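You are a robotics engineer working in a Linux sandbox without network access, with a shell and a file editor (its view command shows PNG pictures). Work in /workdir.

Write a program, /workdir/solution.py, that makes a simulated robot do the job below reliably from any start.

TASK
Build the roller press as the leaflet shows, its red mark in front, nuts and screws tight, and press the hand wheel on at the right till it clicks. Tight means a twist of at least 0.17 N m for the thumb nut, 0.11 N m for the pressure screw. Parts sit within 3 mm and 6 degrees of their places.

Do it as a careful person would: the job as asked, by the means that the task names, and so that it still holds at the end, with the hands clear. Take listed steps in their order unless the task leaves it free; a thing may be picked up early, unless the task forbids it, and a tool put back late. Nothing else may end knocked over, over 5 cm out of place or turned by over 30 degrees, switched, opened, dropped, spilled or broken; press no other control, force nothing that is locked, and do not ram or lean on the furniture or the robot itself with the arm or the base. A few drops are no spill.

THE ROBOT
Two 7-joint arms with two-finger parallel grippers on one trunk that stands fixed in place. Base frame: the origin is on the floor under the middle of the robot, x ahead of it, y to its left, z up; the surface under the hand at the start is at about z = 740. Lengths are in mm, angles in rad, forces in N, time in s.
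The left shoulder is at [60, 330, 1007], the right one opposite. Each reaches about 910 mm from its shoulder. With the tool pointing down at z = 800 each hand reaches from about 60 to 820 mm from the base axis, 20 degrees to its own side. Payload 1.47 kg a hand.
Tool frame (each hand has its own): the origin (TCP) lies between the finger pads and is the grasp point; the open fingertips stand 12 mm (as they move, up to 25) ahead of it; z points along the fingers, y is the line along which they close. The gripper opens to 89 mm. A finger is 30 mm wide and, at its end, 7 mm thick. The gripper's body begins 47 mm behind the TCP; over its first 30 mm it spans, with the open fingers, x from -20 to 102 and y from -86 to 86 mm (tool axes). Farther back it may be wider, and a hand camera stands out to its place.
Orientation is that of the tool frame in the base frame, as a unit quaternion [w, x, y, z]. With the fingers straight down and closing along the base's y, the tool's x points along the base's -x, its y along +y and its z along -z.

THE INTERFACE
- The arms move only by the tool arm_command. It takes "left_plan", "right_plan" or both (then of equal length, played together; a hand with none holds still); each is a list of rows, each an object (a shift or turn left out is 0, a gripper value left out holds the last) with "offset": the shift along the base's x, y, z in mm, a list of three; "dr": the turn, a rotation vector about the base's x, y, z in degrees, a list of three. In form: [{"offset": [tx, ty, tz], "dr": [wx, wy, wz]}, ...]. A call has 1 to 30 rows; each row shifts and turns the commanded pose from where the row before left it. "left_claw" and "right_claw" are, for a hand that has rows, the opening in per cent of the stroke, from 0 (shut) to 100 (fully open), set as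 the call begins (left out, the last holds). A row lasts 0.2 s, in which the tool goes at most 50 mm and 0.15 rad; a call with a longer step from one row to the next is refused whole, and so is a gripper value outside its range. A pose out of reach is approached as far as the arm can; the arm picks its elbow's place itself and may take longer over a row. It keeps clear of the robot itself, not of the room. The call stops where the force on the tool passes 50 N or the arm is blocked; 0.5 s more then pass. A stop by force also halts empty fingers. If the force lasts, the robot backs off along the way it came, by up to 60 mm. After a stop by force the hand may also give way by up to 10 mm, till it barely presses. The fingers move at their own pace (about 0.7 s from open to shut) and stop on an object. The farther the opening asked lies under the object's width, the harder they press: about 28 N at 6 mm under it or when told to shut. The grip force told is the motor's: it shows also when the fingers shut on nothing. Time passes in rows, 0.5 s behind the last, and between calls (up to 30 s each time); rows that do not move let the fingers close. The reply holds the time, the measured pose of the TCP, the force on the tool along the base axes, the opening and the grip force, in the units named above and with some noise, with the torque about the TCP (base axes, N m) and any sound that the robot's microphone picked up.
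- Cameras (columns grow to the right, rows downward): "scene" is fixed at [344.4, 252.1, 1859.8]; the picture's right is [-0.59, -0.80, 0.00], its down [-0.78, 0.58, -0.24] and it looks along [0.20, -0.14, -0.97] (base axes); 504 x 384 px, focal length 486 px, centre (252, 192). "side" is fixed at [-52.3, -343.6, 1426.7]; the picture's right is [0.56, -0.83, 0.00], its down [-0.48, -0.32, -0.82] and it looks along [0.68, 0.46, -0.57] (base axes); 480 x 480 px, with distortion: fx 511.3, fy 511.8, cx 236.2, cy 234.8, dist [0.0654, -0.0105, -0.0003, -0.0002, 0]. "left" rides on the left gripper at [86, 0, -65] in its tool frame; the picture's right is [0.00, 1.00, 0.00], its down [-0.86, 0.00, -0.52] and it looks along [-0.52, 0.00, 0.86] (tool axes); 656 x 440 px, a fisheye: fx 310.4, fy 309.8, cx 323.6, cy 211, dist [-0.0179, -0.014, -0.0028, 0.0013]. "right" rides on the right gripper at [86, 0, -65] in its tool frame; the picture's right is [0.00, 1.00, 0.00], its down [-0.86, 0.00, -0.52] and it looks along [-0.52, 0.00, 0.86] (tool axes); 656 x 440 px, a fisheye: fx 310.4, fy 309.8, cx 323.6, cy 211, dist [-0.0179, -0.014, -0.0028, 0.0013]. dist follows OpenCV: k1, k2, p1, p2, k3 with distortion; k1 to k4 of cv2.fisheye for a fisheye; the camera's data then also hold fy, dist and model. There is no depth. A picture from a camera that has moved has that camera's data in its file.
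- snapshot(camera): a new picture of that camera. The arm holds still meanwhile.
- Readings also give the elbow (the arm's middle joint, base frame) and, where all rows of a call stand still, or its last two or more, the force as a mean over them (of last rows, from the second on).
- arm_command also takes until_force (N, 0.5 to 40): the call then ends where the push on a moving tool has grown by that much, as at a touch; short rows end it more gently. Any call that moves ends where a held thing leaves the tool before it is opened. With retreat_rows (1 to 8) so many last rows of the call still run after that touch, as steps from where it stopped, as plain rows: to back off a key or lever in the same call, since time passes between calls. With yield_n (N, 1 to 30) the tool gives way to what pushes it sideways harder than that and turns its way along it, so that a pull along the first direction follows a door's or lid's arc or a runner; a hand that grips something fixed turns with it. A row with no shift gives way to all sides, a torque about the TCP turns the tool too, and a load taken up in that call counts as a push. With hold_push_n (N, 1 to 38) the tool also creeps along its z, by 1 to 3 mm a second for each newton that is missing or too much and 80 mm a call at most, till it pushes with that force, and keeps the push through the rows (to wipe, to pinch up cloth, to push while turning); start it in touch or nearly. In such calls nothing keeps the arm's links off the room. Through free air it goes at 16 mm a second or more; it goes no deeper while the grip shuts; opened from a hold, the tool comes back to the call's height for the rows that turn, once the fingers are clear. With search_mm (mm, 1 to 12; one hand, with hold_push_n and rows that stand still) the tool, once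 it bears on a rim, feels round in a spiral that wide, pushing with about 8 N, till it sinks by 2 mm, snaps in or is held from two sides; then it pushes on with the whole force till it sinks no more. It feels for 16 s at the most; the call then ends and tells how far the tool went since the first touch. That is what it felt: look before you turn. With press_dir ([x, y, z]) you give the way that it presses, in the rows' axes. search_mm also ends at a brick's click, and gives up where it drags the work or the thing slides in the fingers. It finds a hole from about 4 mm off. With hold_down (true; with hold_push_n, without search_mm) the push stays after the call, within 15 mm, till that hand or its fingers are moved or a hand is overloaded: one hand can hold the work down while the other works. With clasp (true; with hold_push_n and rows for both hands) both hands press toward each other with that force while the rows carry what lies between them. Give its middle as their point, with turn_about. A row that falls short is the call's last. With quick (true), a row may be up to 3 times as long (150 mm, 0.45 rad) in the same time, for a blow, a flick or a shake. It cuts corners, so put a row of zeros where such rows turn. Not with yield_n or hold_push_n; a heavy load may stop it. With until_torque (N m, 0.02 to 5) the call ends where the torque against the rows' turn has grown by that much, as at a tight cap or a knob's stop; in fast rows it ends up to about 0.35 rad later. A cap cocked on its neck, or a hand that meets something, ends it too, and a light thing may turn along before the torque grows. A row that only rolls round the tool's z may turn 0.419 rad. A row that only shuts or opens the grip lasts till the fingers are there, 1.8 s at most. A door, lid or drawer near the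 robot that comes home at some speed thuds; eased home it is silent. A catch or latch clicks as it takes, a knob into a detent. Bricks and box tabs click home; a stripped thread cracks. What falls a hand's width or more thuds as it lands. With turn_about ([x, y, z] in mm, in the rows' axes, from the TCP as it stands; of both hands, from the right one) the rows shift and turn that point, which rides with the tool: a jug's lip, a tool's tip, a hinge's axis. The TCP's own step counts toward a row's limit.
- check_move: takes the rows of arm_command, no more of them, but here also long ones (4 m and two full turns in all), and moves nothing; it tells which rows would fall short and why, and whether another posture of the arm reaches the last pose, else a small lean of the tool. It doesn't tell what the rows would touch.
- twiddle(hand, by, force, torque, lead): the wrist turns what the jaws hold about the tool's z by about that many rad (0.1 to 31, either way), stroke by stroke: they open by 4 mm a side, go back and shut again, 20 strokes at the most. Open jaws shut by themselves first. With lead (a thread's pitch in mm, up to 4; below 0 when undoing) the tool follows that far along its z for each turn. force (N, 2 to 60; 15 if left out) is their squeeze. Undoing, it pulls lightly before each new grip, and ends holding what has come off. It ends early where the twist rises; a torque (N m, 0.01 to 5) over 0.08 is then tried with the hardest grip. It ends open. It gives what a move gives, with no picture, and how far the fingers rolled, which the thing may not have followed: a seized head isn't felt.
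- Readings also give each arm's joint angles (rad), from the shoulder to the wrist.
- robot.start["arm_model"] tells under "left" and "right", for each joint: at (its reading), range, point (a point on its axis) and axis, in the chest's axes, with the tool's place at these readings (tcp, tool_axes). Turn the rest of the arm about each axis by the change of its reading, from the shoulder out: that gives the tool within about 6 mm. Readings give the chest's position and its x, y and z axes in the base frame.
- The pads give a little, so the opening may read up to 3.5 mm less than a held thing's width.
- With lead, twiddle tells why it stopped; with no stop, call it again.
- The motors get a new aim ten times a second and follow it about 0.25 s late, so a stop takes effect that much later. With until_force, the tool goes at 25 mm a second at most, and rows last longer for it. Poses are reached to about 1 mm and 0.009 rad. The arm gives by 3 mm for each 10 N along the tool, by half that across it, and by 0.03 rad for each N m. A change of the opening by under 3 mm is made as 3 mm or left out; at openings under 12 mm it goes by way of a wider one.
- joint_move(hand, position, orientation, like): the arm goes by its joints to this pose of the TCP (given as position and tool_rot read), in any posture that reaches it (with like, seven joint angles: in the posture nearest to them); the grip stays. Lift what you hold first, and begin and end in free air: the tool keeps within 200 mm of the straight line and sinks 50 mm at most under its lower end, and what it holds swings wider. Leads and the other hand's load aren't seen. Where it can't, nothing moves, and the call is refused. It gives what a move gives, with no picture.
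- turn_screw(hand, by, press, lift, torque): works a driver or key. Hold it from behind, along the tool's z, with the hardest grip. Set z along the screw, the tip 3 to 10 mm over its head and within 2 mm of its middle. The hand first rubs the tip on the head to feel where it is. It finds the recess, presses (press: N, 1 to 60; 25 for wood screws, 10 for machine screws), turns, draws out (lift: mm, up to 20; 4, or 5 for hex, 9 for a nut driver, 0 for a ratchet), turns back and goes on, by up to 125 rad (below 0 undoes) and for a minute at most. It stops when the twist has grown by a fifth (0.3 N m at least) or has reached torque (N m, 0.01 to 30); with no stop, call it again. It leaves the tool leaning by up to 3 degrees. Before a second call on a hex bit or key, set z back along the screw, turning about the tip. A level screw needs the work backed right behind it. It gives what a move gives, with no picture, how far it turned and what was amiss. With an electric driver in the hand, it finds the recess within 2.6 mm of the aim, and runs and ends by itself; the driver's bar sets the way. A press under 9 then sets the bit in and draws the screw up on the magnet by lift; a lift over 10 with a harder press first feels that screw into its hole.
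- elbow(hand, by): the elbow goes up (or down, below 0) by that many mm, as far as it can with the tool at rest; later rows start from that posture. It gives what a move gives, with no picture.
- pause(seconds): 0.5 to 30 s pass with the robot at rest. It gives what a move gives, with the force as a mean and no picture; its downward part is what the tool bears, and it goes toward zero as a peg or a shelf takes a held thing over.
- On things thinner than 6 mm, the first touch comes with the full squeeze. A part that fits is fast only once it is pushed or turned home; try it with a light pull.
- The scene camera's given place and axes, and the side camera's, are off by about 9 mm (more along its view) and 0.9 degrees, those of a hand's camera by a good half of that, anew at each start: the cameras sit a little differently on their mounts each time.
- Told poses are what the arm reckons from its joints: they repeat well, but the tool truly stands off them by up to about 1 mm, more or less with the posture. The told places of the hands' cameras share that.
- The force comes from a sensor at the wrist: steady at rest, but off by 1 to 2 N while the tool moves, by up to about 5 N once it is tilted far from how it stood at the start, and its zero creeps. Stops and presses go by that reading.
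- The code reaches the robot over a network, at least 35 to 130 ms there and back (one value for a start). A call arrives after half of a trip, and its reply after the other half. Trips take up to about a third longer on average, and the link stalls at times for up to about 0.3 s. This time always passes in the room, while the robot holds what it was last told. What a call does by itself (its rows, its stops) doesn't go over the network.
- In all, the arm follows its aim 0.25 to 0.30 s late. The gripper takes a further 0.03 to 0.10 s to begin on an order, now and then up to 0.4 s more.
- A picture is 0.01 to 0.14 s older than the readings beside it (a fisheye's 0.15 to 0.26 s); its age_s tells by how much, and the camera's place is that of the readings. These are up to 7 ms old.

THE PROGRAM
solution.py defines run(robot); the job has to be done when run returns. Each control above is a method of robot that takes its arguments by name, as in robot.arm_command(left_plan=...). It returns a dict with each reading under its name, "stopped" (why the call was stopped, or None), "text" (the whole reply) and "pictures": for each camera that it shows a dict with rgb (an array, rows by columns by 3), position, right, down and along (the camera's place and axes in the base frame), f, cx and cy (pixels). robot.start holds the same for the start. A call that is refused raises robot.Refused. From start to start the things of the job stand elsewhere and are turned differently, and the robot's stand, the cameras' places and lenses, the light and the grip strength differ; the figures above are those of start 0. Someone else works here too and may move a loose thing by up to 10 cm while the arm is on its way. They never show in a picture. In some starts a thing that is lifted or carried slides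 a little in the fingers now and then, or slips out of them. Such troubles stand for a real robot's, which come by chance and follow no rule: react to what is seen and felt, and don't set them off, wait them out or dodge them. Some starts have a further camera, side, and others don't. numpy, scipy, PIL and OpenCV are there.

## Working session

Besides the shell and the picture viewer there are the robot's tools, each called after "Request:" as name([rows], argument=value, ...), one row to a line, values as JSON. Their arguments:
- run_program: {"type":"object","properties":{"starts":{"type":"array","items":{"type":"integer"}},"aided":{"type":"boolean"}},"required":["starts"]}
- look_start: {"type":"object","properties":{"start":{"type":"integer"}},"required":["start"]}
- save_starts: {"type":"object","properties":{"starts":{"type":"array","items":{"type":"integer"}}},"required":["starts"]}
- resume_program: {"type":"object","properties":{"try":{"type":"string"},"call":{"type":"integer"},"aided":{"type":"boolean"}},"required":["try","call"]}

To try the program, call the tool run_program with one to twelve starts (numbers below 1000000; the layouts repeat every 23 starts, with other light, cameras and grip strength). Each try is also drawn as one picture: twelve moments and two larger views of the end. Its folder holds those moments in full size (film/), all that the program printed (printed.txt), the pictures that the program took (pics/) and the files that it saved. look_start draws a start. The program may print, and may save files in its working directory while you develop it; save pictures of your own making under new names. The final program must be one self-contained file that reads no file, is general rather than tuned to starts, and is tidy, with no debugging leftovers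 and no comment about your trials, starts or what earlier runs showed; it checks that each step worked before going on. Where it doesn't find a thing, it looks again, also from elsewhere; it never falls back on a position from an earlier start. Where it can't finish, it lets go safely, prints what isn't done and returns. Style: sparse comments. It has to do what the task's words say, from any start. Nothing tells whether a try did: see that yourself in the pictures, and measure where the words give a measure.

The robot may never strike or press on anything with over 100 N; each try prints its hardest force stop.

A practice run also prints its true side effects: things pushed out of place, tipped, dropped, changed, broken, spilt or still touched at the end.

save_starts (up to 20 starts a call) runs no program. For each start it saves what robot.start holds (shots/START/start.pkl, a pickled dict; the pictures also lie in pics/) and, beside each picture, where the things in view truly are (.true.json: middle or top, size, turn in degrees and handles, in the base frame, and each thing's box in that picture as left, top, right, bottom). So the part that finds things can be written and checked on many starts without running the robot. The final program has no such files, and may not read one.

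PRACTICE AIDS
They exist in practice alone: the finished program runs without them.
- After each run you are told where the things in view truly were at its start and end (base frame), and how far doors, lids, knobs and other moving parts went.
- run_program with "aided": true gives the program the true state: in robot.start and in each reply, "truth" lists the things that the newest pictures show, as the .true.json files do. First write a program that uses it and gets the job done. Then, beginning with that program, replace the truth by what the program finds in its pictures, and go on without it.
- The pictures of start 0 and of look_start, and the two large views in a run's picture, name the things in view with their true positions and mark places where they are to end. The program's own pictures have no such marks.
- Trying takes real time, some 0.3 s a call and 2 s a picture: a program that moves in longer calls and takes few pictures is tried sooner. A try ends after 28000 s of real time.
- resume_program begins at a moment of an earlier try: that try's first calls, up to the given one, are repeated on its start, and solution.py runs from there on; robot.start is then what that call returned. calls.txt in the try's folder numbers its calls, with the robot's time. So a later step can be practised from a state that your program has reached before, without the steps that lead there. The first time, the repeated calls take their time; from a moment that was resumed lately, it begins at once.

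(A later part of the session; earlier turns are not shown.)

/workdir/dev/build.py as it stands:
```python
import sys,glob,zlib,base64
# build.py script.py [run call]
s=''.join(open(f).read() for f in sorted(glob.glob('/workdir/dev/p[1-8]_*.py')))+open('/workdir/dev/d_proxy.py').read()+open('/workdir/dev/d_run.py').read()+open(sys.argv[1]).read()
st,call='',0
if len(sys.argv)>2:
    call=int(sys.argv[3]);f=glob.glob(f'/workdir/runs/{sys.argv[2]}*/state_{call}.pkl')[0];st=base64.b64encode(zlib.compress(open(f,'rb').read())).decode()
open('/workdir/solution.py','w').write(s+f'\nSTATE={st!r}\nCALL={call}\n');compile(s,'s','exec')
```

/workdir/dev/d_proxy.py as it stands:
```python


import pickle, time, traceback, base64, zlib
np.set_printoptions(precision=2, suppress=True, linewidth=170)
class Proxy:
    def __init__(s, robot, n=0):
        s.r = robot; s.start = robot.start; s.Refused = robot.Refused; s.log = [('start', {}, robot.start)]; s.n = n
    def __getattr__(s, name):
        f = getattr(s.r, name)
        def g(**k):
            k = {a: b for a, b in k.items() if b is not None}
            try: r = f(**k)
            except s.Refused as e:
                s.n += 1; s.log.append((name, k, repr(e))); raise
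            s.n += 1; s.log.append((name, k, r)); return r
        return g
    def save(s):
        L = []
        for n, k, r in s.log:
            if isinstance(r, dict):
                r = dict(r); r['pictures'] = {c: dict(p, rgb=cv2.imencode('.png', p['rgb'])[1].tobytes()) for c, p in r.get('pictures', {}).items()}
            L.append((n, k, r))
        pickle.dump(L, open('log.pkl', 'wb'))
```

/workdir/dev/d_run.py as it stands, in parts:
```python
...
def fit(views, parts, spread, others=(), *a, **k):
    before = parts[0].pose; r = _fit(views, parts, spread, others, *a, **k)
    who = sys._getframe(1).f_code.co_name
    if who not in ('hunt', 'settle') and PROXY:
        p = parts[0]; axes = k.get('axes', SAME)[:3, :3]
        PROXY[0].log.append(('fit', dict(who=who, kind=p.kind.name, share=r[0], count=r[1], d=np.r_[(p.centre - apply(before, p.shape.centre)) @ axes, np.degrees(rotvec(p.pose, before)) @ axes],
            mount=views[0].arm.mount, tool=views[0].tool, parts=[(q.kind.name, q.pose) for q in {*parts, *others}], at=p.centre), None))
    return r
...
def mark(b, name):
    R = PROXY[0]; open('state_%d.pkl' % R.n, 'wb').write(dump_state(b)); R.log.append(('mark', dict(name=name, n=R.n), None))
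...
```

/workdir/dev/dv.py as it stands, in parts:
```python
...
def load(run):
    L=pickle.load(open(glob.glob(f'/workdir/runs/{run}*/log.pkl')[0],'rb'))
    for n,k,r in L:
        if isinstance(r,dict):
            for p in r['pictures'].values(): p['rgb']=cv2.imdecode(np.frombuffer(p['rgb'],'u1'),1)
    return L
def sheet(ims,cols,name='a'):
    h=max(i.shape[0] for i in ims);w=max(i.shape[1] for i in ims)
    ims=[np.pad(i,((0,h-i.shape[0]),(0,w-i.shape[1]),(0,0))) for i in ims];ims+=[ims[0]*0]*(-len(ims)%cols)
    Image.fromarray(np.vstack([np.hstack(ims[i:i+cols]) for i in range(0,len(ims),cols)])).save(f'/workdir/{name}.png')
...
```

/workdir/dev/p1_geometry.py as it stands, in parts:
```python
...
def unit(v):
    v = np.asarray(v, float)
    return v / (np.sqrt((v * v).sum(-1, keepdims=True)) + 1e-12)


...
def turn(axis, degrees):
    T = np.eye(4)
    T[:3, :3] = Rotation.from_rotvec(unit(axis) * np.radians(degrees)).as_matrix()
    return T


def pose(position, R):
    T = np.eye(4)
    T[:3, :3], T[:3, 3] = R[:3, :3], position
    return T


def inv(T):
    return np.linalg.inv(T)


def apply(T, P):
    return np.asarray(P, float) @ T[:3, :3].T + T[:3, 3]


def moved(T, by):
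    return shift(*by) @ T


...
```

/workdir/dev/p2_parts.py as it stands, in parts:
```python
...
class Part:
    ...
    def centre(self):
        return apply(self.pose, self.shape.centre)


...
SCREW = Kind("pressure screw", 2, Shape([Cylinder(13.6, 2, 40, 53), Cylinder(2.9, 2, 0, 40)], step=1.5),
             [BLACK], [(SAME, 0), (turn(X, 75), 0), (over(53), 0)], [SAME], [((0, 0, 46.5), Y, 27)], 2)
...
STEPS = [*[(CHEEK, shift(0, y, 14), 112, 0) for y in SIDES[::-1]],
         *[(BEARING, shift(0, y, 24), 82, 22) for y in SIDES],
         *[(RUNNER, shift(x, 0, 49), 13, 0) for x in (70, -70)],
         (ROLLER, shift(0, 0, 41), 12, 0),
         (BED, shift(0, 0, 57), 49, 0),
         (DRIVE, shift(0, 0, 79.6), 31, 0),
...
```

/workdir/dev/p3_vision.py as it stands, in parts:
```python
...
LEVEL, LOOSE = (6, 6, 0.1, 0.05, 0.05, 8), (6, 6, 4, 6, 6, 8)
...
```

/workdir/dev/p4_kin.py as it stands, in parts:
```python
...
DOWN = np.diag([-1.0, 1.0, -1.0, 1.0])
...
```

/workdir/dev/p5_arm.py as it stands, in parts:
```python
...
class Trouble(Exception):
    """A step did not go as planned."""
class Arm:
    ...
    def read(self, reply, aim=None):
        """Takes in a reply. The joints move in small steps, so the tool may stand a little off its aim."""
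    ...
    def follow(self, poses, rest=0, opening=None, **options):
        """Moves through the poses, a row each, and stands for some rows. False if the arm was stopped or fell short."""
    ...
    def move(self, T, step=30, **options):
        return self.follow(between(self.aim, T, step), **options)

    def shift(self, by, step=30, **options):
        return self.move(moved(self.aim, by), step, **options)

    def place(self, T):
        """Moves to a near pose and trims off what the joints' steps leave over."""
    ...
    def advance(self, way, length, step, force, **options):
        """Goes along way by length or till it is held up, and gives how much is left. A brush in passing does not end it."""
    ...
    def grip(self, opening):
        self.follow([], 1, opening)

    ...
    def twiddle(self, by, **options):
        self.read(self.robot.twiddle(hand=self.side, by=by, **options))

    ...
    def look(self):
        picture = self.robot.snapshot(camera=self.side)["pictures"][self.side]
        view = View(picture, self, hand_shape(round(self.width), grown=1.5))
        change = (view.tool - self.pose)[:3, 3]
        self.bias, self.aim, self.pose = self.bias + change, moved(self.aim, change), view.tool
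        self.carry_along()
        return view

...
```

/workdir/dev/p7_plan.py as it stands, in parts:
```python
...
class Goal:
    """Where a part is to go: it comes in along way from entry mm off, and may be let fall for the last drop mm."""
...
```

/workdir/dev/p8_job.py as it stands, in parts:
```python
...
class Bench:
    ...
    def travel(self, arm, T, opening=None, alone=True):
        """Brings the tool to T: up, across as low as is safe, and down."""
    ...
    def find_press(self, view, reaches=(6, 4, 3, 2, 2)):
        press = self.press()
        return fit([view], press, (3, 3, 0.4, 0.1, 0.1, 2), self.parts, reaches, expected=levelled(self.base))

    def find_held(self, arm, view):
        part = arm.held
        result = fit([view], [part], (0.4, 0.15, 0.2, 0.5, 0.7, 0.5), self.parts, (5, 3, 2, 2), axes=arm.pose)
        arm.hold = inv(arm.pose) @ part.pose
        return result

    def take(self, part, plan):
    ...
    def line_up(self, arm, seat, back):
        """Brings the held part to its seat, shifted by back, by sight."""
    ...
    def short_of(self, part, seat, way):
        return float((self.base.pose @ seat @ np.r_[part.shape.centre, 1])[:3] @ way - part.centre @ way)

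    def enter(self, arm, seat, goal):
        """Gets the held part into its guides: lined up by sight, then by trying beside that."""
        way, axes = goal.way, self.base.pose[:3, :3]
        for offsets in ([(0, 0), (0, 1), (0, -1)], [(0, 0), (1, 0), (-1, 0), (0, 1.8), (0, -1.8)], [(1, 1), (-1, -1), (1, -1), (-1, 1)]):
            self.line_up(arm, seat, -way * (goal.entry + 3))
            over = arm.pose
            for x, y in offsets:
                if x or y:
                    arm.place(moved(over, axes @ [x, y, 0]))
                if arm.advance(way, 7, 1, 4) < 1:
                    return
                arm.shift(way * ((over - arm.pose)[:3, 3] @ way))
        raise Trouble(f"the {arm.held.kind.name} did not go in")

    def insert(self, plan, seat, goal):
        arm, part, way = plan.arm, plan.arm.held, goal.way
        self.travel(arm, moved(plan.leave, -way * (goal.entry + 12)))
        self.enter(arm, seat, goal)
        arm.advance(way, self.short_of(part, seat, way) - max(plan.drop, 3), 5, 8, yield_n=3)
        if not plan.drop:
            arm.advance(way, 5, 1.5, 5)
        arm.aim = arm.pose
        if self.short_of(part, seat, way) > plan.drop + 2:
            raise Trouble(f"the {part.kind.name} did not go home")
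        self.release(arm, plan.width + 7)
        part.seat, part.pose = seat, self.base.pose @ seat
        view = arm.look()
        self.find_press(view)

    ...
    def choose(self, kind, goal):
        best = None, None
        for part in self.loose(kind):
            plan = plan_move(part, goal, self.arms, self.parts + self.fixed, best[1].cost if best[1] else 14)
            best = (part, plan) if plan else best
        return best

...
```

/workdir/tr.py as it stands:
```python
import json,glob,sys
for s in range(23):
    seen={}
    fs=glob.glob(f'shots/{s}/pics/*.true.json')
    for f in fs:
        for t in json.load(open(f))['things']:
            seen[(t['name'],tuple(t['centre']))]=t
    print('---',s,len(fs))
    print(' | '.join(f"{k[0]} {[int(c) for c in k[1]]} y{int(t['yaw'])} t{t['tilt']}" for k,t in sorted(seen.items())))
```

```bash
cd /workdir/dev; sed -i "s/\*\[e\[:170\] for e in extra\]/*[re.sub(r'\\\\(.*? hand\\\\): |; the commanded.*|the force on the tool changed by as much as was asked|stopped in ','',e)[:150] for e in extra]/" tr.py; OMP_NUM_THREADS=1 python tr.py 016 93 | cut -c1-150
```

```text
93 l 20  | 675.0 130.2 839.9 w16.1 F 1 -0 -0
     find_held runner 0.69/122 -0.21 0.11 -0.06 -0.00 -0.19 0.15
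     find_press base 0.70/1565 -1.48 -1.88 0.38 0.42 -0.10 -0.14
95 l 1  | 673.1 127.6 831.3 w16.1 F 0 -0 -0
96 l 1  | 673.8 127.8 830.7 w16.1 F 0 0 -0
97 l 1  | 673.8 127.8 830.7 w16.1 F 0 0 -0
98 l 1  | 672.4 128.5 831.6 w16.1 F 0 -0 -1
     find_held runner 0.77/121 -0.06 0.06 -0.03 0.00 -0.15 -0.06
     find_press base 0.69/1426 0.49 0.28 -0.07 0.00 -0.02 0.03
100 l 1  | 673.6 127.8 831.1 w16.1 F 0 -0 -1
101 l 1  | 673.5 128.2 831.2 w16.1 F 0 -0 -1
102 l 8 until_f=4 | 673.5 129.1 823.4 w16.1 F 1 0 -0
103 l 1 until_f=8 yield_n=3 | 673.8 128.7 819.1 w16.1 F 0 -0 -1
104 l 4 until_f=5 | 674.0 128.9 815.2 w16.1 F -1 0 2
105 l 1 claw=25.9 | 673.3 128.5 814.1 w22.8 F 0 0 -0
106 l 4  | 673.3 128.8 842.3 w22.8 F 0 -0 -0
     find_press base 0.67/1758 0.50 0.07 0.18 0.08 -0.00 0.09
== 5 runner @ 107
108 l 3  | 672.8 128.7 918.0 w22.8 F 1 0 -0
109 l 14 claw=33.8 | 607.5 -74.6 813.4 w30.1 F 0 0 -0
     take runner 0.71/185 -0.29 0.29 -0.00 -0.01 -0.00 0.45
111 l 1  | 608.1 -75.1 799.1 w30.1 F 0 -0 -0
112 l 6 until_f=8 | 607.9 -74.9 773.2 w30.1 F 0 0 0
113 l 1 claw=9.0 | 607.8 -75.0 773.2 w16.1 F 0 0 0
114 l 4  | 607.8 -74.8 798.7 w16.1 F 0 0 -0
115 l 20  | 534.1 129.4 839.7 w16.1 F 0 0 -0
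     find_held runner 0.74/123 -0.50 0.14 -0.08 -0.00 0.01 0.09
     find_press base 0.67/1688 0.06 0.01 -0.25 -0.03 0.02 0.16
117 l 1  | 533.7 128.9 829.6 w16.1 F 0 0 -0
118 l 1  | 534.6 128.8 830.7 w16.1 F 0 0 -1
119 l 1  | 534.6 128.6 830.7 w16.1 F 0 0 -1
120 l 1  | 534.6 129.7 830.5 w16.1 F 1 0 -0
121 l 8 until_f=4 | 534.2 129.6 823.0 w16.1 F 0 0 -0
122 l 2 until_f=8 yield_n=3 | 534.5 129.7 818.1 w16.1 F 1 0 -1
123 l 4 until_f=5 | 534.6 129.6 814.4 w16.1 F -1 0 3
124 l 1 claw=25.9 | 534.4 129.7 813.3 w22.8 F 1 -0 -0
125 l 4  | 533.9 129.6 841.8 w22.8 F 0 -0 -0
     find_press base 0.68/1978 0.43 -0.28 0.19 -0.02 0.01 -0.02
== 6 bed roller @ 126
127 l 3  | 534.1 129.4 921.4 w22.8 F 0 0 -0
128 l 15 claw=51.9 | 655.1 -74.3 816.8 w45.8 F 0 -0 0
     take bed roller 0.74/225 -0.14 0.30 -0.00 -0.00 0.00 -0.07
130 l 1  | 655.7 -74.0 802.5 w45.8 F 0 -0 0
131 l 5 until_f=8 | 662.1 -74.0 778.0 w45.8 F 0 -0 -0
132 l 1 claw=27.1 | 662.2 -73.6 777.8 w31.5 F -1 0 1
133 l 4  | 662.0 -74.3 803.1 w31.5 F 0 0 -3
134 l 20  | 604.4 130.3 827.2 w31.5 F 1 0 -3
     find_held bed roller 0.71/170 -0.49 0.10 -0.18 -0.00 -0.02 0.18
     find_press base 0.60/1335 -1.06 0.50 -0.34 -0.10 0.07 -0.09
136 l 1  | 603.5 132.0 818.7 w31.5 F 0 0 -2
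137 l 1  | 603.5 130.5 817.7 w31.5 F 1 0 -2
138 l 1  | 604.5 130.9 819.2 w31.5 F 0 -0 -3
139 l 1  | 603.3 131.6 818.6 w31.5 F 1 0 -3
140 l 8 until_f=4 | 603.6 131.4 811.1 w31.5 F 0 -0 -2
141 l 1 until_f=8 yield_n=3 | 603.8 131.4 806.2 w31.5 F 0 -0 -3
142 l 4 until_f=5 | 604.0 131.2 803.7 w31.5 F -0 0 2
143 l 1 claw=44.0 | 603.7 131.3 803.8 w39.2 F 0 0 -0
144 l 4  | 603.0 131.6 829.6 w39.2 F 1 0 -0
     find_press base 0.61/1802 0.38 -0.64 0.71 0.01 -0.00 -0.06
== 7 sliding bed @ 145
146 l 3  | 602.5 131.7 914.5 w39.2 F 1 -0 0
147 l 23 claw=29.3 | 622.9 411.9 824.5 w25.9 F 0 -0 0
     take sliding bed 0.83/438 -0.29 -1.24 -0.44 -0.05 0.02 -0.07
149 l 1  | 623.0 410.7 810.2 w25.9 F 1 0 0
150 l 5 until_f=8 | 621.1 410.8 785.1 w25.9 F 0 -0 0
151 l 1 claw=4.5 | 621.0 410.7 785.1 w11.9 F -0 -1 1
152 l 4  | 621.3 410.6 810.1 w11.9 F 0 0 -2
153 l 25  | 690.3 128.3 896.7 w11.9 F 0 -0 -2
     find_held sliding bed 0.84/378 0.36 0.16 0.36 -0.49 -0.37 0.05
     find_press base 0.65/1194 0.10 0.68 -0.27 0.03 -0.08 0.03
155 l 2  | 690.3 128.5 885.7 w11.9 F 0 0 -2
156 l 8 until_f=4 | 690.8 128.0 879.5 w11.9 F 0 -0 -2
157 l 9 until_f=8 yield_n=3 | 690.6 127.8 838.3 w11.9 F 1 0 -2
158 l 4 until_f=5 | 690.9 127.9 835.3 w11.9 F 0 -0 2
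159 l 1 claw=21.4 | 690.8 128.0 835.2 w18.5 F 0 -0 0
160 l 4  | 690.5 127.8 860.9 w18.5 F 0 0 -0
     find_press base 0.64/1623 -0.05 -0.34 -0.07 -0.04 -0.08 -0.15
== 8 drive roller @ 161
162 l 17  | 398.4 479.8 1018.2 w18.5 F 0 -0 0
163 r 22 claw=51.9 | 722.4 -74.8 818.6 w45.5 F 0 -0 0
     take drive roller 0.77/276 -0.31 1.21 0.13 -0.04 0.00 -0.13
165 r 1  | 721.4 -73.4 803.8 w45.5 F -0 -0 -0
166 r 5 until_f=8 | 728.9 -73.9 780.3 w45.5 F 0 -0 0
167 r 1 claw=27.1 | 727.5 -73.5 779.6 w31.5 F -2 1 0
168 r 4  | 728.1 -74.1 804.6 w31.5 F 0 0 -2
169 r 18  | 600.6 129.1 885.8 w31.5 F 0 -0 -2
     find_held drive roller 0.45/199 0.07 0.19 -0.02 0.00 0.17 0.83
     find_press base 0.62/1332 -0.54 1.07 0.30 -0.06 0.03 0.15
171 r 1  | 599.6 130.2 878.4 w31.5 F 0 -0 -2
172 r 1  | 599.3 131.2 877.2 w31.5 F 0 0 -2
173 r 1  | 599.9 130.0 878.5 w31.5 F 0 -0 -2
174 r 1  | 598.5 131.1 877.3 w31.5 F 0 -0 -2
175 r 8 until_f=4 | 598.0 130.7 870.2 w31.5 F -0 -0 -2
176 r 5 until_f=8 yield_n=3 | 598.5 131.0 847.2 w31.5 F 0 -0 -2
177 r 4 until_f=5 | 599.0 131.2 842.5 w31.5 F 0 -0 -2
178 r 1 claw=44.0 | 599.1 131.3 842.7 w39.2 F 0 0 0
179 r 4  | 591.0 130.9 869.2 w39.2 F 0 -0 0
     find_press base 0.55/1591 0.46 -0.10 0.21 0.01 -0.01 0.04
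== 9 bearing @ 180
181 r 23  | 400.2 -481.3 1020.0 w39.2 F 0 -0 0
182 l 10 claw=46.2 | 493.0 475.2 823.4 w40.2 F 0 0 -0
     take bearing 0.78/305 -0.79 -0.86 0.10 0.00 -0.01 -0.25
184 l 1  | 492.3 474.4 808.5 w40.2 F 1 0 0
185 l 5 until_f=8 | 492.8 473.8 783.7 w40.2 F 1 0 -0
186 l 1 claw=21.4 | 492.5 473.6 783.5 w26.9 F 0 0 0
187 l 4  | 493.0 473.9 809.2 w26.9 F 1 0 -1
188 l 21  | 604.5 193.2 902.7 w26.9 F 0 0 -1
     find_held bearing 0.78/225 0.22 0.11 -0.02 0.11 0.23 0.21
     find_press base 0.59/1329 0.26 -0.52 -0.83 -0.04 0.11 -0.59
190 l 2  | 605.4 192.7 891.5 w26.9 F 0 0 -1
191 l 8 until_f=4 | 605.0 192.9 886.8 w26.9 F -2 -0 -1 row 8 
192 l 3 until_f=4 | 605.1 192.9 887.1 w26.9 F -3 0 2
193 l 4 until_f=8 yield_n=3 | 605.6 192.6 865.5 w26.9 F -0 0 -1
194 l 1 claw=38.3 | 605.6 192.6 865.5 w33.6 F 0 0 0
195 l 4  | 606.1 193.0 892.6 w33.6 F 0 0 -0
     find_press base 0.60/1550 0.27 -0.27 -0.05 0.07 -0.02 -0.06
== 10 bearing @ 196
197 l 1  | 604.9 193.1 914.0 w33.6 F 0 0 -0
198 l 14 claw=46.2 | 493.6 407.6 823.6 w40.9 F 0 0 -0
     take bearing 0.79/305 -0.56 -0.35 0.07 0.00 -0.01 -0.50
200 l 1  | 492.2 407.2 809.0 w40.9 F 0 0 -0
201 l 6 until_f=8 | 492.3 407.1 783.6 w40.9 F 1 -0 0
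202 l 1 claw=21.4 | 492.1 407.1 783.6 w26.9 F 0 0 0
203 l 4  | 492.9 406.9 808.9 w26.9 F 1 0 -1
204 l 22  | 604.8 66.6 901.6 w26.9 F 0 0 -2
     find_held bearing 0.73/225 -0.45 0.09 -0.23 0.11 0.40 0.31
     find_press base 0.61/1499 0.76 0.58 -0.42 -0.02 0.05 0.57
206 l 2  | 605.6 68.3 891.5 w26.9 F 1 0 -1
207 l 1  | 605.6 67.0 892.3 w26.9 F 1 0 -1
208 l 8 until_f=4 | 604.8 67.3 886.7 w26.9 F 1 0 -1 row 8 
209 l 2 until_f=4 | 604.8 67.3 886.4 w26.9 F -1 0 1
210 l 4 until_f=8 yield_n=3 | 605.7 66.9 887.2 w26.9 F 1 -1 -2 row 3 
== error @ 210
```

```bash
cd /workdir/dev; python - <<'E'
s=open('p8_job.py').read()
a=s.index("    def enter(");b=s.index("    def insert(")
s=s[:a]+'''    def enter(self, arm, seat, goal, depth):
        """Gets the held part so deep into its guides: lined up by sight, then by what it feels and by trying beside that."""
        way = goal.way
        for radius in (0.9, 1.4, 2.0):
            self.line_up(arm, seat, -way * (goal.entry + 3))
            arm.follow([], 2)
            over, free, end = arm.pose, arm.force, arm.pose[:3, 3] @ way + 3 + depth
            beside = [apply(turn(way, a), radius * unit(np.cross(way, self.base.pose[:3, 0]))) for a in (0, 180, 90, 270, 45, 225, 135, 315)]
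            for _ in range(12):
                if arm.advance(way, end - arm.pose[:3, 3] @ way, 1, 4) < 0.6:
                    return
                arm.shift(1.5 * way, rest=2)
                push = arm.force - free
                aside = push - way * (push @ way)
                if -push @ way < 2:
                    continue
                arm.shift(-2.5 * way)
                if np.linalg.norm(aside) > 1.5:
                    arm.shift(aside / 7 + 0.4 * unit(aside))
                elif beside:
                    arm.place(moved(over, beside.pop(0) + way * ((arm.pose - over)[:3, 3] @ way)))
            arm.move(over, 5)
        raise Trouble(f"the {arm.held.kind.name} did not go in")

'''+s[b:]
s=s.replace("self.enter(arm, seat, goal)","self.enter(arm, seat, goal, min(7, goal.entry - 4))")
open('p8_job.py','w').write(s)
E
cat > s2.py <<'E'
def script(b, R):
    for i, step in enumerate(STEPS[:13]):
        if any(p.seat is not None and np.allclose(p.seat, step[1]) for p in b.parts): continue
        mark(b, '%d %s' % (i, step[0].name)); b.step(*step)
    mark(b, 'nut')
    kind, seat, entry, drop = STEPS[13]
    goal = Goal(b.base.pose @ seat, entry, drop, lean=3)
    part, plan = b.choose(kind, goal); arm = plan.arm
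    b.take(part, plan)
    b.travel(arm, moved(plan.leave, Z * 22))
    b.line_up(arm, seat, Z * 13)
    mark(b, 'over')
    arm.advance(-Z, 12, 1, 4)
    print(b.short_of(part, seat, -Z)); arm.look()
    mark(b, 'on')
    arm.twiddle(6.3, lead=1, torque=0.25); arm.look()
    mark(b, 'end')
E
python build.py s2.py 016 196
```

```text
(no output)
```

Request:
resume_program(try="016_start18", call=196)

```text
start 18: the program ran to its end; ended at 560 s after 77 calls; force stops 0; side effects: none; picture: runs/017_start18/film.png
truly, at the start (base frame, mm): press base middle [605.0, 130.0, 809.0], turned -90.0 degrees; bed roller middle [667.0, -75.0, 762.0], turned -180.0 degrees; drive roller middle [732.0, -88.0, 762.0], turned -180.0 degrees; side cheek middle [660.0, 265.0, 792.0], turned -90.0 degrees; thin runner middle [608.0, -75.0, 754.0], turned -180.0 degrees; brass bearing middle [479.0, 544.0, 758.0], turned -47.0 degrees; brass bearing middle [493.0, 406.0, 758.0], turned -90.0 degrees; red bridge middle [600.0, -210.0, 757.0], turned -90.0 degrees; side cheek middle [660.0, 327.0, 792.0], turned -90.0 degrees; thin runner middle [558.0, -75.0, 754.0], turned -180.0 degrees; brass bearing middle [476.0, 353.0, 758.0], turned -50.0 degrees; brass bearing middle [493.0, 474.0, 758.0], turned -90.0 degrees; red bridge middle [600.0, -265.0, 757.0], turned -90.0 degrees; sliding bed middle [646.0, 493.0, 762.0], turned 163.0 degrees; thumb nut middle [490.0, 5.0, 753.0], turned -90.0 degrees; thumb nut middle [490.0, -48.0, 753.0], turned -90.0 degrees
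truly, at the end (base frame, mm): press base middle [605.0, 130.0, 809.0], turned -90.0 degrees; bed roller middle [605.0, 130.0, 787.0], turned 179.0 degrees; drive roller middle [606.0, 117.0, 825.0], turned 179.0 degrees; side cheek middle [606.0, 192.0, 806.0], turned -91.0 degrees; thin runner middle [535.0, 130.0, 795.0], turned 0.0 degrees; brass bearing middle [606.0, 192.0, 782.0], turned -91.0 degrees; brass bearing middle [605.0, 67.0, 830.0], turned -90.0 degrees; red bridge middle [606.0, 192.0, 857.0], turned -90.0 degrees; side cheek middle [605.0, 67.0, 806.0], turned -90.0 degrees; thin runner middle [675.0, 130.0, 795.0], turned 180.0 degrees; brass bearing middle [604.0, 67.0, 782.0], turned -90.0 degrees; brass bearing middle [606.0, 193.0, 830.0], turned -91.0 degrees; red bridge middle [605.0, 67.0, 857.0], turned 91.0 degrees; sliding bed middle [606.0, 130.0, 814.0], turned -91.0 degrees; thumb nut middle [634.0, 193.0, 874.0], turned -120.0 degrees; thumb nut middle [490.0, -48.0, 753.0], turned -90.0 degrees
6.274163199992472
real 220 calls 273
```

```bash
cd /workdir/dev; sed -i 's/e)\[:150\]/e)[:330]/' tr.py; OMP_NUM_THREADS=1 python tr.py 017 204 | cut -c1-400
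```

```text
204 l 22  | 603.9 66.7 901.0 w26.9 F 1 0 -1
     find_held bearing 0.76/225 -0.03 0.10 -0.08 0.13 0.50 0.19
     find_press base 0.61/1501 0.73 0.61 -0.58 -0.02 0.04 0.55
206 l 1  | 605.5 67.5 892.7 w26.9 F 0 0 -1
207 l 2  | 605.4 67.6 892.5 w26.9 F 1 -0 -1
208 l 11 until_f=4 | 604.4 67.2 886.7 w26.9 F -0 -0 -1 row 10 
209 l 5 until_f=4 | 604.3 67.3 885.9 w26.9 F 0 0 -2 row 5 
210 l 4 until_f=4 | 604.4 67.0 883.1 w26.9 F -2 0 -0
211 l 3 until_f=8 yield_n=3 | 604.6 67.2 868.4 w26.9 F 0 -0 -1
212 l 1 claw=38.3 | 604.9 67.4 867.8 w33.6 F 0 -0 -0
213 l 4  | 605.2 67.7 896.3 w33.6 F 1 0 0
     find_press base 0.64/1736 -0.41 0.04 -0.15 -0.04 0.04 -0.00
== 11 bridge @ 214
215 l 16 claw=36.1 | 586.1 -209.4 818.9 w33.6 F -0 -0 0
     take bridge 0.94/162 0.07 0.34 0.02 -0.00 0.00 0.04
217 l 1  | 584.9 -209.0 804.5 w33.6 F 0 -0 0
218 l 6 until_f=8 | 598.0 -209.3 782.6 w33.6 F 0 -0 0
219 l 1 claw=11.3 | 597.9 -209.2 782.6 w17.8 F 0 -0 0
220 l 4  | 597.8 -209.0 807.3 w17.8 F 0 -0 -1
221 l 23  | 603.0 194.0 913.2 w17.8 F 0 0 -0
     find_held bridge 0.82/111 0.07 0.10 -0.04 0.07 -0.14 0.07
     find_press base 0.63/1103 0.51 -0.23 0.50 0.01 -0.05 -0.35
223 l 1  | 604.6 193.9 905.2 w17.8 F -0 0 -1
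224 l 1  | 604.7 192.7 904.8 w17.8 F 0 0 -1
225 l 1  | 603.5 193.3 905.9 w17.8 F 0 -0 -0
226 l 1  | 604.9 192.8 905.6 w17.8 F -0 0 -0
227 l 2  | 604.9 192.8 905.8 w17.8 F 0 -0 -1
228 l 11 until_f=4 | 604.5 193.5 901.3 w17.8 F -0 -0 -0 row 6 
229 l 6 until_f=4 | 604.3 193.5 901.0 w17.8 F -0 -0 -0 row 4 
230 l 3  | 603.8 193.4 900.7 w17.8 F -2 -0 2
231 l 5 until_f=4 | 603.8 192.8 894.9 w17.8 F 0 0 -1
232 l 2 until_f=8 yield_n=3 | 603.7 192.9 887.0 w17.8 F 0 -0 -0 row 2 
233 l 1 until_f=8 yield_n=3 | 603.8 193.1 885.9 w17.8 F 0 -0 -1
234 l 4 until_f=5 | 603.6 193.0 882.6 w17.8 F 0 0 -0 row 4 
235 l 2 until_f=5 | 603.6 193.0 882.6 w17.8 F 0 0 0 row 2 
236 l 1 claw=28.2 | 603.6 193.0 882.5 w25.5 F 0 0 -0
237 l 4  | 589.7 193.2 906.8 w25.5 F -0 -0 -0
     find_press base 0.66/1497 0.17 -0.28 -0.09 0.11 -0.04 0.11
== 12 bridge @ 238
239 l 13  | 400.2 480.3 1019.2 w25.5 F 0 0 0
240 r 13 claw=36.1 | 599.8 -265.7 820.7 w31.8 F -0 -0 0
     take bridge 0.94/181 0.10 0.59 0.04 0.00 0.00 -0.06
242 r 1  | 600.3 -265.8 806.2 w31.8 F -0 0 0
243 r 5 until_f=8 | 600.1 -265.7 780.9 w31.8 F -0 -0 0
244 r 1 claw=11.3 | 600.2 -265.8 781.2 w17.8 F -0 -0 0
245 r 4  | 600.0 -265.5 806.5 w17.8 F -0 -0 -0
246 r 30  | 604.7 53.8 925.2 w17.8 F -1 0 -1
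247 r 4  | 604.7 66.8 912.9 w17.8 F -0 -0 -0
     find_held bridge 0.63/128 0.17 0.28 0.02 0.24 0.06 1.21
     find_press base 0.72/1406 -1.45 1.99 0.54 -0.19 -0.01 0.00
249 r 2  | 603.8 69.1 903.0 w17.8 F -0 -0 -0
250 r 1  | 603.8 67.9 903.1 w17.8 F -0 -0 -0
251 r 2  | 603.8 68.2 903.9 w17.8 F -0 -0 -0
252 r 11 until_f=4 | 603.9 67.8 893.4 w17.8 F -0 -0 0
253 r 2 until_f=8 yield_n=3 | 603.2 68.1 883.4 w17.8 F -0 -0 -0
254 r 4 until_f=5 | 603.6 68.1 881.5 w17.8 F -1 -0 3
255 r 1 claw=28.2 | 603.4 68.1 878.9 w24.5 F -0 -0 0
256 r 4  | 603.0 68.3 907.2 w24.5 F -0 -0 0
     find_press base 0.69/1723 0.22 -0.01 0.19 -0.07 -0.01 -0.03
== nut @ 257
258 r 30  | 400.7 -480.0 1019.7 w24.5 F -0 -0 0
259 r 2  | 400.8 -479.7 1019.5 w24.5 F -0 -0 0
260 l 25 claw=40.1 | 489.3 5.5 812.8 w35.7 F 0 0 0
     take thumb nut 0.73/118 2.07 1.68 0.01 -0.00 -0.00 -0.00
262 l 1  | 491.7 6.1 797.9 w35.7 F 0 0 -0
263 l 6 until_f=8 | 491.3 7.4 772.6 w35.7 F 0 0 0
264 l 1 claw=15.3 | 491.2 7.5 772.7 w21.7 F 1 0 0
265 l 4  | 491.4 7.6 797.6 w21.7 F 0 0 -1
266 l 17  | 633.6 194.9 911.1 w21.7 F 0 0 -1
     find_held thumb nut 0.65/72 -0.09 0.05 -0.03 0.11 -0.05 0.00
     find_press base 0.66/1478 1.64 -0.94 -0.16 0.11 -0.02 0.24
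268 l 2  | 635.3 193.6 900.4 w21.7 F 1 0 -0
== over @ 268
269 l 13 until_f=4 | 635.3 194.6 895.0 w21.7 F 1 1 0 row 8 
270 l 7 until_f=4 | 635.3 194.6 895.0 w21.7 F 0 1 0 row 4 
== on @ 271
272 l twidd by=6.3 lead=1 torque=0.2 | 634.6 194.3 894.1 w32.9 F 1 0 -0 fingers rolled: 6.301 strokes: 3
== end @ 273
```

```bash
cd /workdir/dev; cat > s2.py <<'E'
def script(b, R):
    arm = b.arms[0]; part = arm.held
    for _ in range(3):
        arm.twiddle(31, lead=1, torque=0.25)
        if 'rolled: 31' not in arm.text and 'rolled: 30.9' not in arm.text: break
    arm.look()
    arm.twiddle(1, lead=1, torque=0.25)
    arm.held = None; part.seat = STEPS[13][1]; part.pose = b.base.pose @ part.seat
    arm.shift(28 * Z, 10, rest=1); b.find_press(arm.look())
    mark(b, 'screw')
    kind, seat, entry, drop = STEPS[18]
    goal = Goal(b.base.pose @ seat, entry, drop, lean=3)
    part, plan = b.choose(kind, goal); arm = plan.arm
    b.take(part, plan)
    b.travel(arm, moved(plan.leave, Z * 32))
    b.line_up(arm, seat, Z * 23)
    mark(b, 'over')
    arm.advance(-Z, 14, 1, 4)
    print(b.short_of(part, seat, -Z)); b.find_held(arm, arm.look())
    mark(b, 'on')
    arm.grip(38); arm.shift(30 * Z, 8); arm.held = None; fit([arm.look()], [part], LOOSE, b.parts)
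    print(inv(b.base.pose) @ part.pose)
    mark(b, 'end')
E
python build.py s2.py 017 273
```

```text
(no output)
```

Request:
resume_program(try="017_start18", call=273)

```text
start 18: the program ran to its end; ended at 685 s after 25 calls; force stops 0; side effects: none; picture: runs/018_start18/film.png
truly, at the start (base frame, mm): press base middle [605.0, 130.0, 809.0], turned -90.0 degrees; bed roller middle [667.0, -75.0, 762.0], turned -180.0 degrees; drive roller middle [732.0, -88.0, 762.0], turned -180.0 degrees; side cheek middle [660.0, 265.0, 792.0], turned -90.0 degrees; thin runner middle [608.0, -75.0, 754.0], turned -180.0 degrees; brass bearing middle [479.0, 544.0, 758.0], turned -47.0 degrees; brass bearing middle [493.0, 406.0, 758.0], turned -90.0 degrees; red bridge middle [600.0, -210.0, 757.0], turned -90.0 degrees; side cheek middle [660.0, 327.0, 792.0], turned -90.0 degrees; thin runner middle [558.0, -75.0, 754.0], turned -180.0 degrees; brass bearing middle [476.0, 353.0, 758.0], turned -50.0 degrees; brass bearing middle [493.0, 474.0, 758.0], turned -90.0 degrees; red bridge middle [600.0, -265.0, 757.0], turned -90.0 degrees; sliding bed middle [646.0, 493.0, 762.0], turned 163.0 degrees; thumb nut middle [490.0, 5.0, 753.0], turned -90.0 degrees; thumb nut middle [490.0, -48.0, 753.0], turned -90.0 degrees
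truly, at the end (base frame, mm): press base middle [605.0, 130.0, 809.0], turned -90.0 degrees; bed roller middle [605.0, 130.0, 787.0], turned 179.0 degrees; drive roller middle [606.0, 117.0, 825.0], turned 179.0 degrees; side cheek middle [606.0, 193.0, 806.0], turned -91.0 degrees; thin runner middle [535.0, 130.0, 795.0], turned 0.0 degrees; brass bearing middle [606.0, 192.0, 782.0], turned -91.0 degrees; brass bearing middle [605.0, 67.0, 830.0], turned -90.0 degrees; red bridge middle [606.0, 192.0, 857.0], turned -90.0 degrees; side cheek middle [605.0, 67.0, 806.0], turned -90.0 degrees; thin runner middle [675.0, 130.0, 795.0], turned 180.0 degrees; brass bearing middle [604.0, 67.0, 782.0], turned -90.0 degrees; brass bearing middle [606.0, 193.0, 830.0], turned -91.0 degrees; red bridge middle [605.0, 67.0, 857.0], turned 90.0 degrees; sliding bed middle [606.0, 130.0, 814.0], turned -91.0 degrees; thumb nut middle [634.0, 193.0, 871.0], turned 132.0 degrees; thumb nut middle [490.0, -48.0, 753.0], turned -90.0 degrees
8.839206260839433
[[  0.42   0.91   0.    -1.25]
 [ -0.91   0.42  -0.01 -61.74]
 [ -0.01   0.     1.   137.73]
 [  0.     0.     0.     1.  ]]
real 193 calls 298
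```

```bash
cd /workdir/dev; OMP_NUM_THREADS=1 python tr.py 018 | cut -c1-400; OMP_NUM_THREADS=1 python tr.py 018 0 999 1.2 >/dev/null
```

```text
274 l twidd by=31 lead=1 torque=0.2 | 633.9 193.8 890.9 w32.9 F 1 -0 0 fingers rolled: 19.722 strokes: 7
276 l twidd by=1 lead=1 torque=0.2 | 634.4 193.7 890.9 w32.9 F 0 -0 -0 fingers rolled: 0.995 strokes: 1
277 l 4  | 634.5 193.6 918.7 w32.9 F 1 0 0
     find_press base 0.66/2269 -0.44 -0.21 -0.04 0.12 0.10 -0.11
== screw @ 278
279 l 30  | 416.1 459.7 1010.4 w32.9 F 1 0 -0
280 l 5  | 400.9 478.5 1017.0 w32.9 F 1 -0 -0
281 r 19 claw=46.2 | 490.2 -275.3 843.1 w40.2 F -0 -0 1
     take pressure screw 0.71/134 -0.49 1.54 -0.05 -0.00 -0.01 -0.60
283 r 1  | 489.6 -274.7 829.4 w40.2 F 0 -0 1
284 r 6 until_f=8 | 489.9 -274.0 804.3 w40.2 F -0 -0 1
285 r 1 claw=21.4 | 489.8 -274.1 804.1 w27.6 F -0 -0 1
286 r 4  | 490.7 -274.2 828.7 w27.6 F -0 -0 0
287 r 30  | 556.8 -74.7 948.6 w27.6 F -0 -0 0
288 r 20  | 604.6 66.0 933.5 w27.6 F -0 -0 0
     find_held pressure screw 0.49/106 -0.34 0.28 -0.10 0.10 0.19 -0.00
     find_press base 0.65/1761 -1.28 0.92 -0.33 -0.22 -0.10 -0.11
290 r 2  | 603.2 67.2 922.5 w27.6 F 0 -0 1
291 r 1  | 604.0 67.4 923.9 w27.6 F -0 -0 0
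292 r 1  | 603.7 68.6 923.8 w27.6 F -0 -0 0
293 r 1  | 603.9 67.7 922.4 w27.6 F -0 -0 0
== over @ 293
294 r 15 until_f=4 | 604.0 67.4 909.3 w27.6 F -0 -0 0
     find_held pressure screw 0.63/89 -0.10 0.17 -0.03 0.43 0.05 -0.00
== on @ 295
296 r 1 claw=42.8 | 604.0 67.5 909.4 w38.1 F 0 -0 1
297 r 4  | 603.7 67.3 939.7 w38.1 F -0 -0 1
     script pressure screw 0.14/145 -1.22 1.66 1.45 1.45 0.33 0.10
== end @ 298
```

```bash
cd /workdir/dev; python - <<'E'
exec(open('/workdir/dev/dv.py').read())
L=load('018')
for n,k,r in L:
    if n=='twiddle': print({a:b for a,b in r.items() if not a.startswith(('right','chest','pict','text'))}, r['text'][-120:])
pics=[r['pictures'][k['camera']]['rgb'] for n,k,r in L if n=='snapshot']
sheet([cv2.resize(p[100:400,174:474],None,fx=1.6,fy=1.6,interpolation=cv2.INTER_CUBIC) for p in pics],3)
E
```

```text
{'stopped': None, 'time_s': 628.1, 'left_position': [633.9, 193.8, 890.9], 'left_tool_rot': [-0.006, 0.189, 0.982, 0.006], 'left_contact_force': [0.6, -0.1, 0.1], 'left_mean force': [0.51, -0.04, -0.16], 'left_moment': [0.02, 0.11, -0.02], 'left_width': 32.9, 'left_finger_force': 0.0, 'left_joint angles': [2.471, -1.162, -1.627, 1.532, -1.164, 1.55, -2.677], 'left_elbow': [304.0, 457.1, 1120.0], 'fingers rolled': 19.722, 'strokes': 7} on: [0.0, 0.1, 1007.0]
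chest axes: [[1.0, 0.0, 0.0], [0.0, 1.0, 0.0], [0.0, 0.0, 1.0]]
fingers rolled: 19.722
strokes: 7
{'stopped': None, 'time_s': 640.9, 'left_position': [634.4, 193.7, 890.9], 'left_tool_rot': [-0.005, 0.157, 0.988, 0.005], 'left_contact_force': [0.5, -0.1, -0.2], 'left_mean force': [0.68, 0.0, -0.19], 'left_moment': [0.02, 0.09, -0.01], 'left_width': 32.9, 'left_finger_force': 0.0, 'left_joint angles': [2.475, -1.127, -1.663, 1.532, -1.124, 1.518, -2.627], 'left_elbow': [302.0, 454.1, 1128.0], 'fingers rolled': 0.995, 'strokes': 1} ion: [0.0, 0.1, 1007.0]
chest axes: [[1.0, 0.0, 0.0], [0.0, 1.0, 0.0], [0.0, 0.0, 1.0]]
fingers rolled: 0.995
strokes: 1
```

View /workdir/a.png

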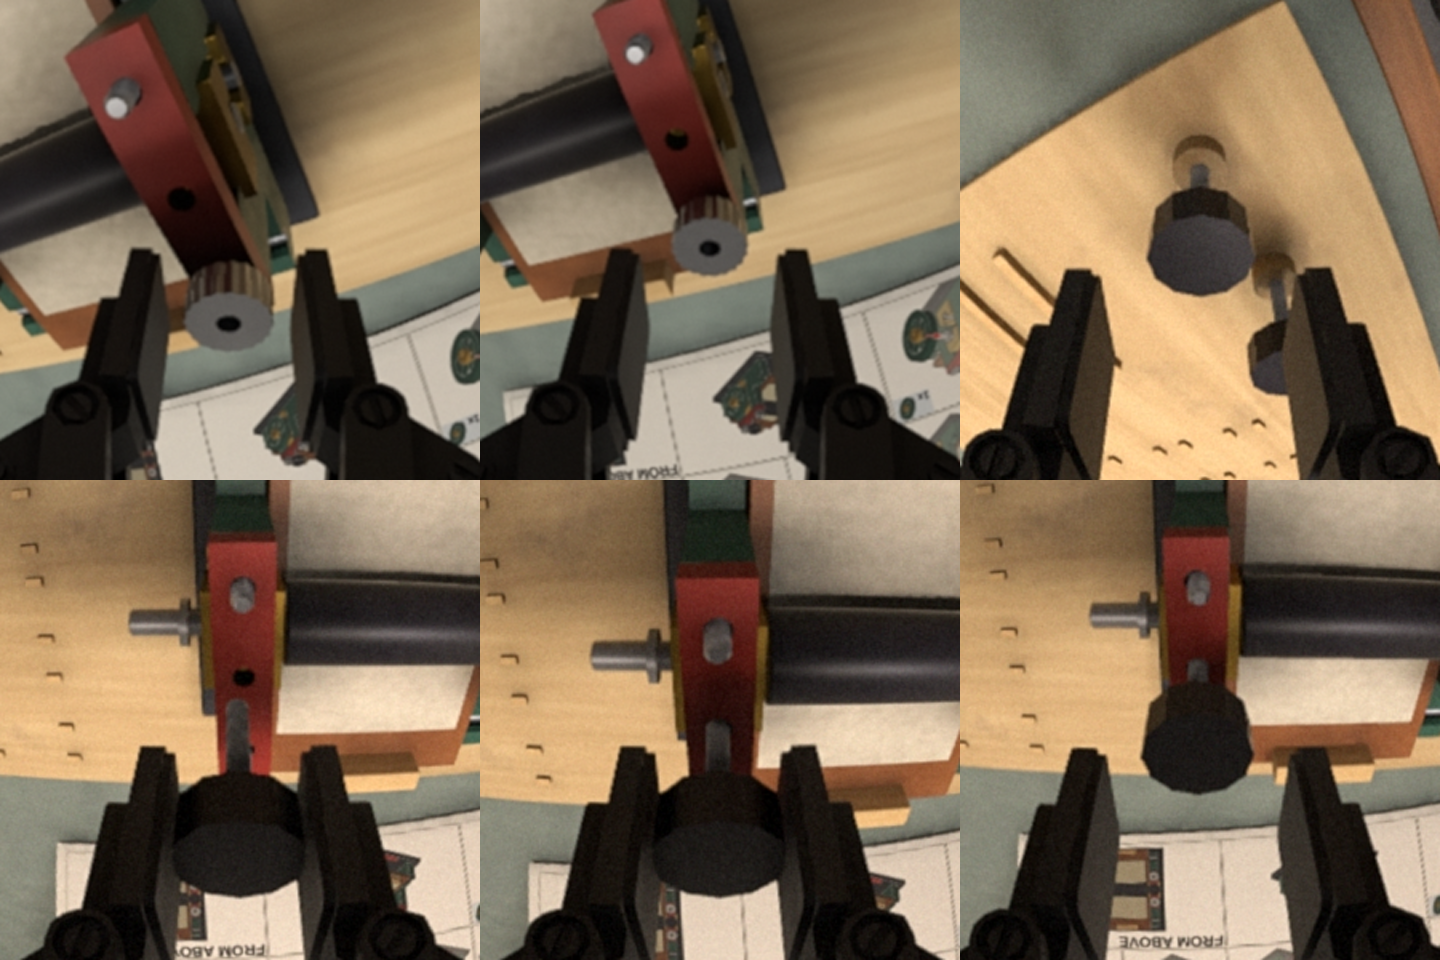

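```bash
cd /workdir/dev; cat > s2.py <<'E'
def script(b, R):
    L, Rr = b.arms
    screw = [p for p in b.parts if p.kind is SCREW and p.centre[2] > 850][0]
    seat = STEPS[18][1]
    screw.pose = b.base.pose @ seat @ shift(z=6)
    v = Rr.look()
    for z in (0, 2, 4, 6, 8, 10):
        screw.pose = b.base.pose @ seat @ shift(z=z)
        print(z, fit([v], [screw], (1, 1, 2, 2, 2, 1), b.parts, (3, 2, 2)), (inv(b.base.pose) @ screw.pose)[:3, 3])
    screw.pose = b.base.pose @ seat @ shift(z=6)
    T = pose(apply(b.base.pose @ seat, [0, 0, 6 + 53 + 12]), Rr.pose)
    Rr.move(T, 5, until_force=5)
    for _ in range(6):
        t = time.time(); Rr.twiddle(31, lead=1, torque=0.16); print(round(time.time() - t), Rr.text[Rr.text.find('fingers rolled'):])
        if Rr.stopped or 'rolled' not in Rr.text.split('\n')[-2]: break
    Rr.shift(28 * Z, 10, rest=1); screw.seat = seat; screw.pose = b.base.pose @ seat
    fit([Rr.look()], [screw], (1, 1, 2, 2, 2, 1), b.parts); print((inv(b.base.pose) @ screw.pose)[:3, 3])
    mark(b, 'nut')
    seat = STEPS[13][1]
    T = pose(apply(b.base.pose @ seat, [0, 0, 2 + 14 + 14]), turn(Z, 180) @ DOWN)
    b.travel(L, moved(T, 30 * Z), 34)
    b.find_press(L.look())
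    T = pose(apply(b.base.pose @ seat, [0, 0, 2 + 14 + 14]), turn(Z, 180) @ DOWN)
    L.move(T, 5, until_force=5)
    for _ in range(3):
        t = time.time(); L.twiddle(31, lead=1, torque=0.25); print(round(time.time() - t), L.text[L.text.find('fingers rolled'):])
        if L.stopped or 'rolled' not in L.text.split('\n')[-2]: break
    L.shift(28 * Z, 10, rest=1); b.find_press(L.look())
    mark(b, 'end')
E
python build.py s2.py 018 298
```

```text
(no output)
```

Request:
resume_program(try="018_start18", call=298)

```text
start 18: the program ran to its end; ended at 901 s after 14 calls; force stops 0; side effects: none; picture: runs/019_start18/film.png
truly, at the start (base frame, mm): press base middle [605.0, 130.0, 809.0], turned -90.0 degrees; bed roller middle [667.0, -75.0, 762.0], turned -180.0 degrees; drive roller middle [732.0, -88.0, 762.0], turned -180.0 degrees; side cheek middle [660.0, 265.0, 792.0], turned -90.0 degrees; thin runner middle [608.0, -75.0, 754.0], turned -180.0 degrees; brass bearing middle [479.0, 544.0, 758.0], turned -47.0 degrees; brass bearing middle [493.0, 406.0, 758.0], turned -90.0 degrees; red bridge middle [600.0, -210.0, 757.0], turned -90.0 degrees; side cheek middle [660.0, 327.0, 792.0], turned -90.0 degrees; thin runner middle [558.0, -75.0, 754.0], turned -180.0 degrees; brass bearing middle [476.0, 353.0, 758.0], turned -50.0 degrees; brass bearing middle [493.0, 474.0, 758.0], turned -90.0 degrees; red bridge middle [600.0, -265.0, 757.0], turned -90.0 degrees; sliding bed middle [646.0, 493.0, 762.0], turned 163.0 degrees; thumb nut middle [490.0, 5.0, 753.0], turned -90.0 degrees; thumb nut middle [490.0, -48.0, 753.0], turned -90.0 degrees
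truly, at the end (base frame, mm): press base middle [605.0, 130.0, 809.0], turned -90.0 degrees; bed roller middle [605.0, 130.0, 787.0], turned 179.0 degrees; drive roller middle [606.0, 117.0, 825.0], turned 179.0 degrees; side cheek middle [606.0, 193.0, 806.0], turned -91.0 degrees; thin runner middle [535.0, 130.0, 795.0], turned 0.0 degrees; brass bearing middle [605.0, 67.0, 830.0], turned -90.0 degrees; red bridge middle [606.0, 193.0, 857.0], turned -90.0 degrees; side cheek middle [605.0, 67.0, 806.0], turned -90.0 degrees; thin runner middle [675.0, 130.0, 795.0], turned 180.0 degrees; brass bearing middle [604.0, 67.0, 782.0], turned -90.0 degrees; brass bearing middle [606.0, 193.0, 830.0], turned -91.0 degrees; red bridge middle [604.0, 67.0, 857.0], turned 92.0 degrees; sliding bed middle [606.0, 130.0, 814.0], turned -91.0 degrees; thumb nut middle [634.0, 193.0, 869.0], turned -122.0 degrees; thumb nut middle [490.0, -48.0, 753.0], turned -90.0 degrees; pressure screw middle [490.0, -215.0, 772.0], turned -90.0 degrees
0 (0.25882855137520644, 103) [  0.01 -63.08  95.06]
2 (0.33868372872324903, 107) [  0.19 -63.24  97.81]
4 (0.7427018795354067, 115) [  0.49 -63.36 103.25]
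6 (0.7523098885949112, 115) [  0.32 -63.33 103.48]
8 (0.7518962457879536, 115) [  0.15 -63.36 103.65]
10 (0.7362190369797907, 115) [ -0.02 -63.35 103.83]
115 fingers rolled: 20.944
strokes: 7
92 fingers rolled: 15.882
strokes: 6
35 fingers rolled: 0.698
strokes: 2
stopped: the twist at the wrist rose to the torque asked for
[  0.51 -63.56  97.49]
115 fingers rolled: 11.048
strokes: 7
stopped: the twist at the wrist rose to the torque asked for
real 372 calls 312
```

```bash
cd /workdir/dev; OMP_NUM_THREADS=1 python tr.py 019 | grep -v script | cut -c1-300
```

```text
300 r 5 until_f=5 | 603.9 67.6 914.7 w38.1 F -0 -0 1
301 r twidd by=31 lead=1 torque=0.2 | 602.8 68.9 916.7 w41.6 F -0 -0 1 fingers rolled: 20.944 strokes: 7
302 r twidd by=31 lead=1 torque=0.2 | 603.1 68.0 915.6 w41.3 F 0 -0 0 fingers rolled: 15.882 strokes: 6
303 r twidd by=31 lead=1 torque=0.2 | 603.1 67.1 915.4 w41.6 F 0 -0 1 fingers rolled: 0.698 strokes: 2 stopped: the twist at the wrist rose to the torque asked for
304 r 4  | 603.2 67.0 944.0 w41.6 F 0 -0 0
== nut @ 305
306 r 19  | 399.5 -480.4 1020.3 w41.6 F 0 -0 1
307 l 14 claw=38.3 | 634.8 193.9 921.1 w32.9 F 1 0 0
     find_press base 0.56/2038 0.54 -1.73 0.22 0.19 -0.01 -0.25
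309 l 6 until_f=5 | 635.4 191.5 891.4 w32.9 F 1 0 0
310 l twidd by=31 lead=1 torque=0.2 | 633.9 193.3 889.6 w32.9 F 1 0 0 fingers rolled: 11.048 strokes: 7 stopped: the twist at the wrist rose to the torque asked for
311 l 4  | 633.8 193.1 917.9 w32.9 F 1 0 0
     find_press base 0.57/1763 -0.23 0.41 -1.04 -0.12 -0.08 0.03
== end @ 312
```

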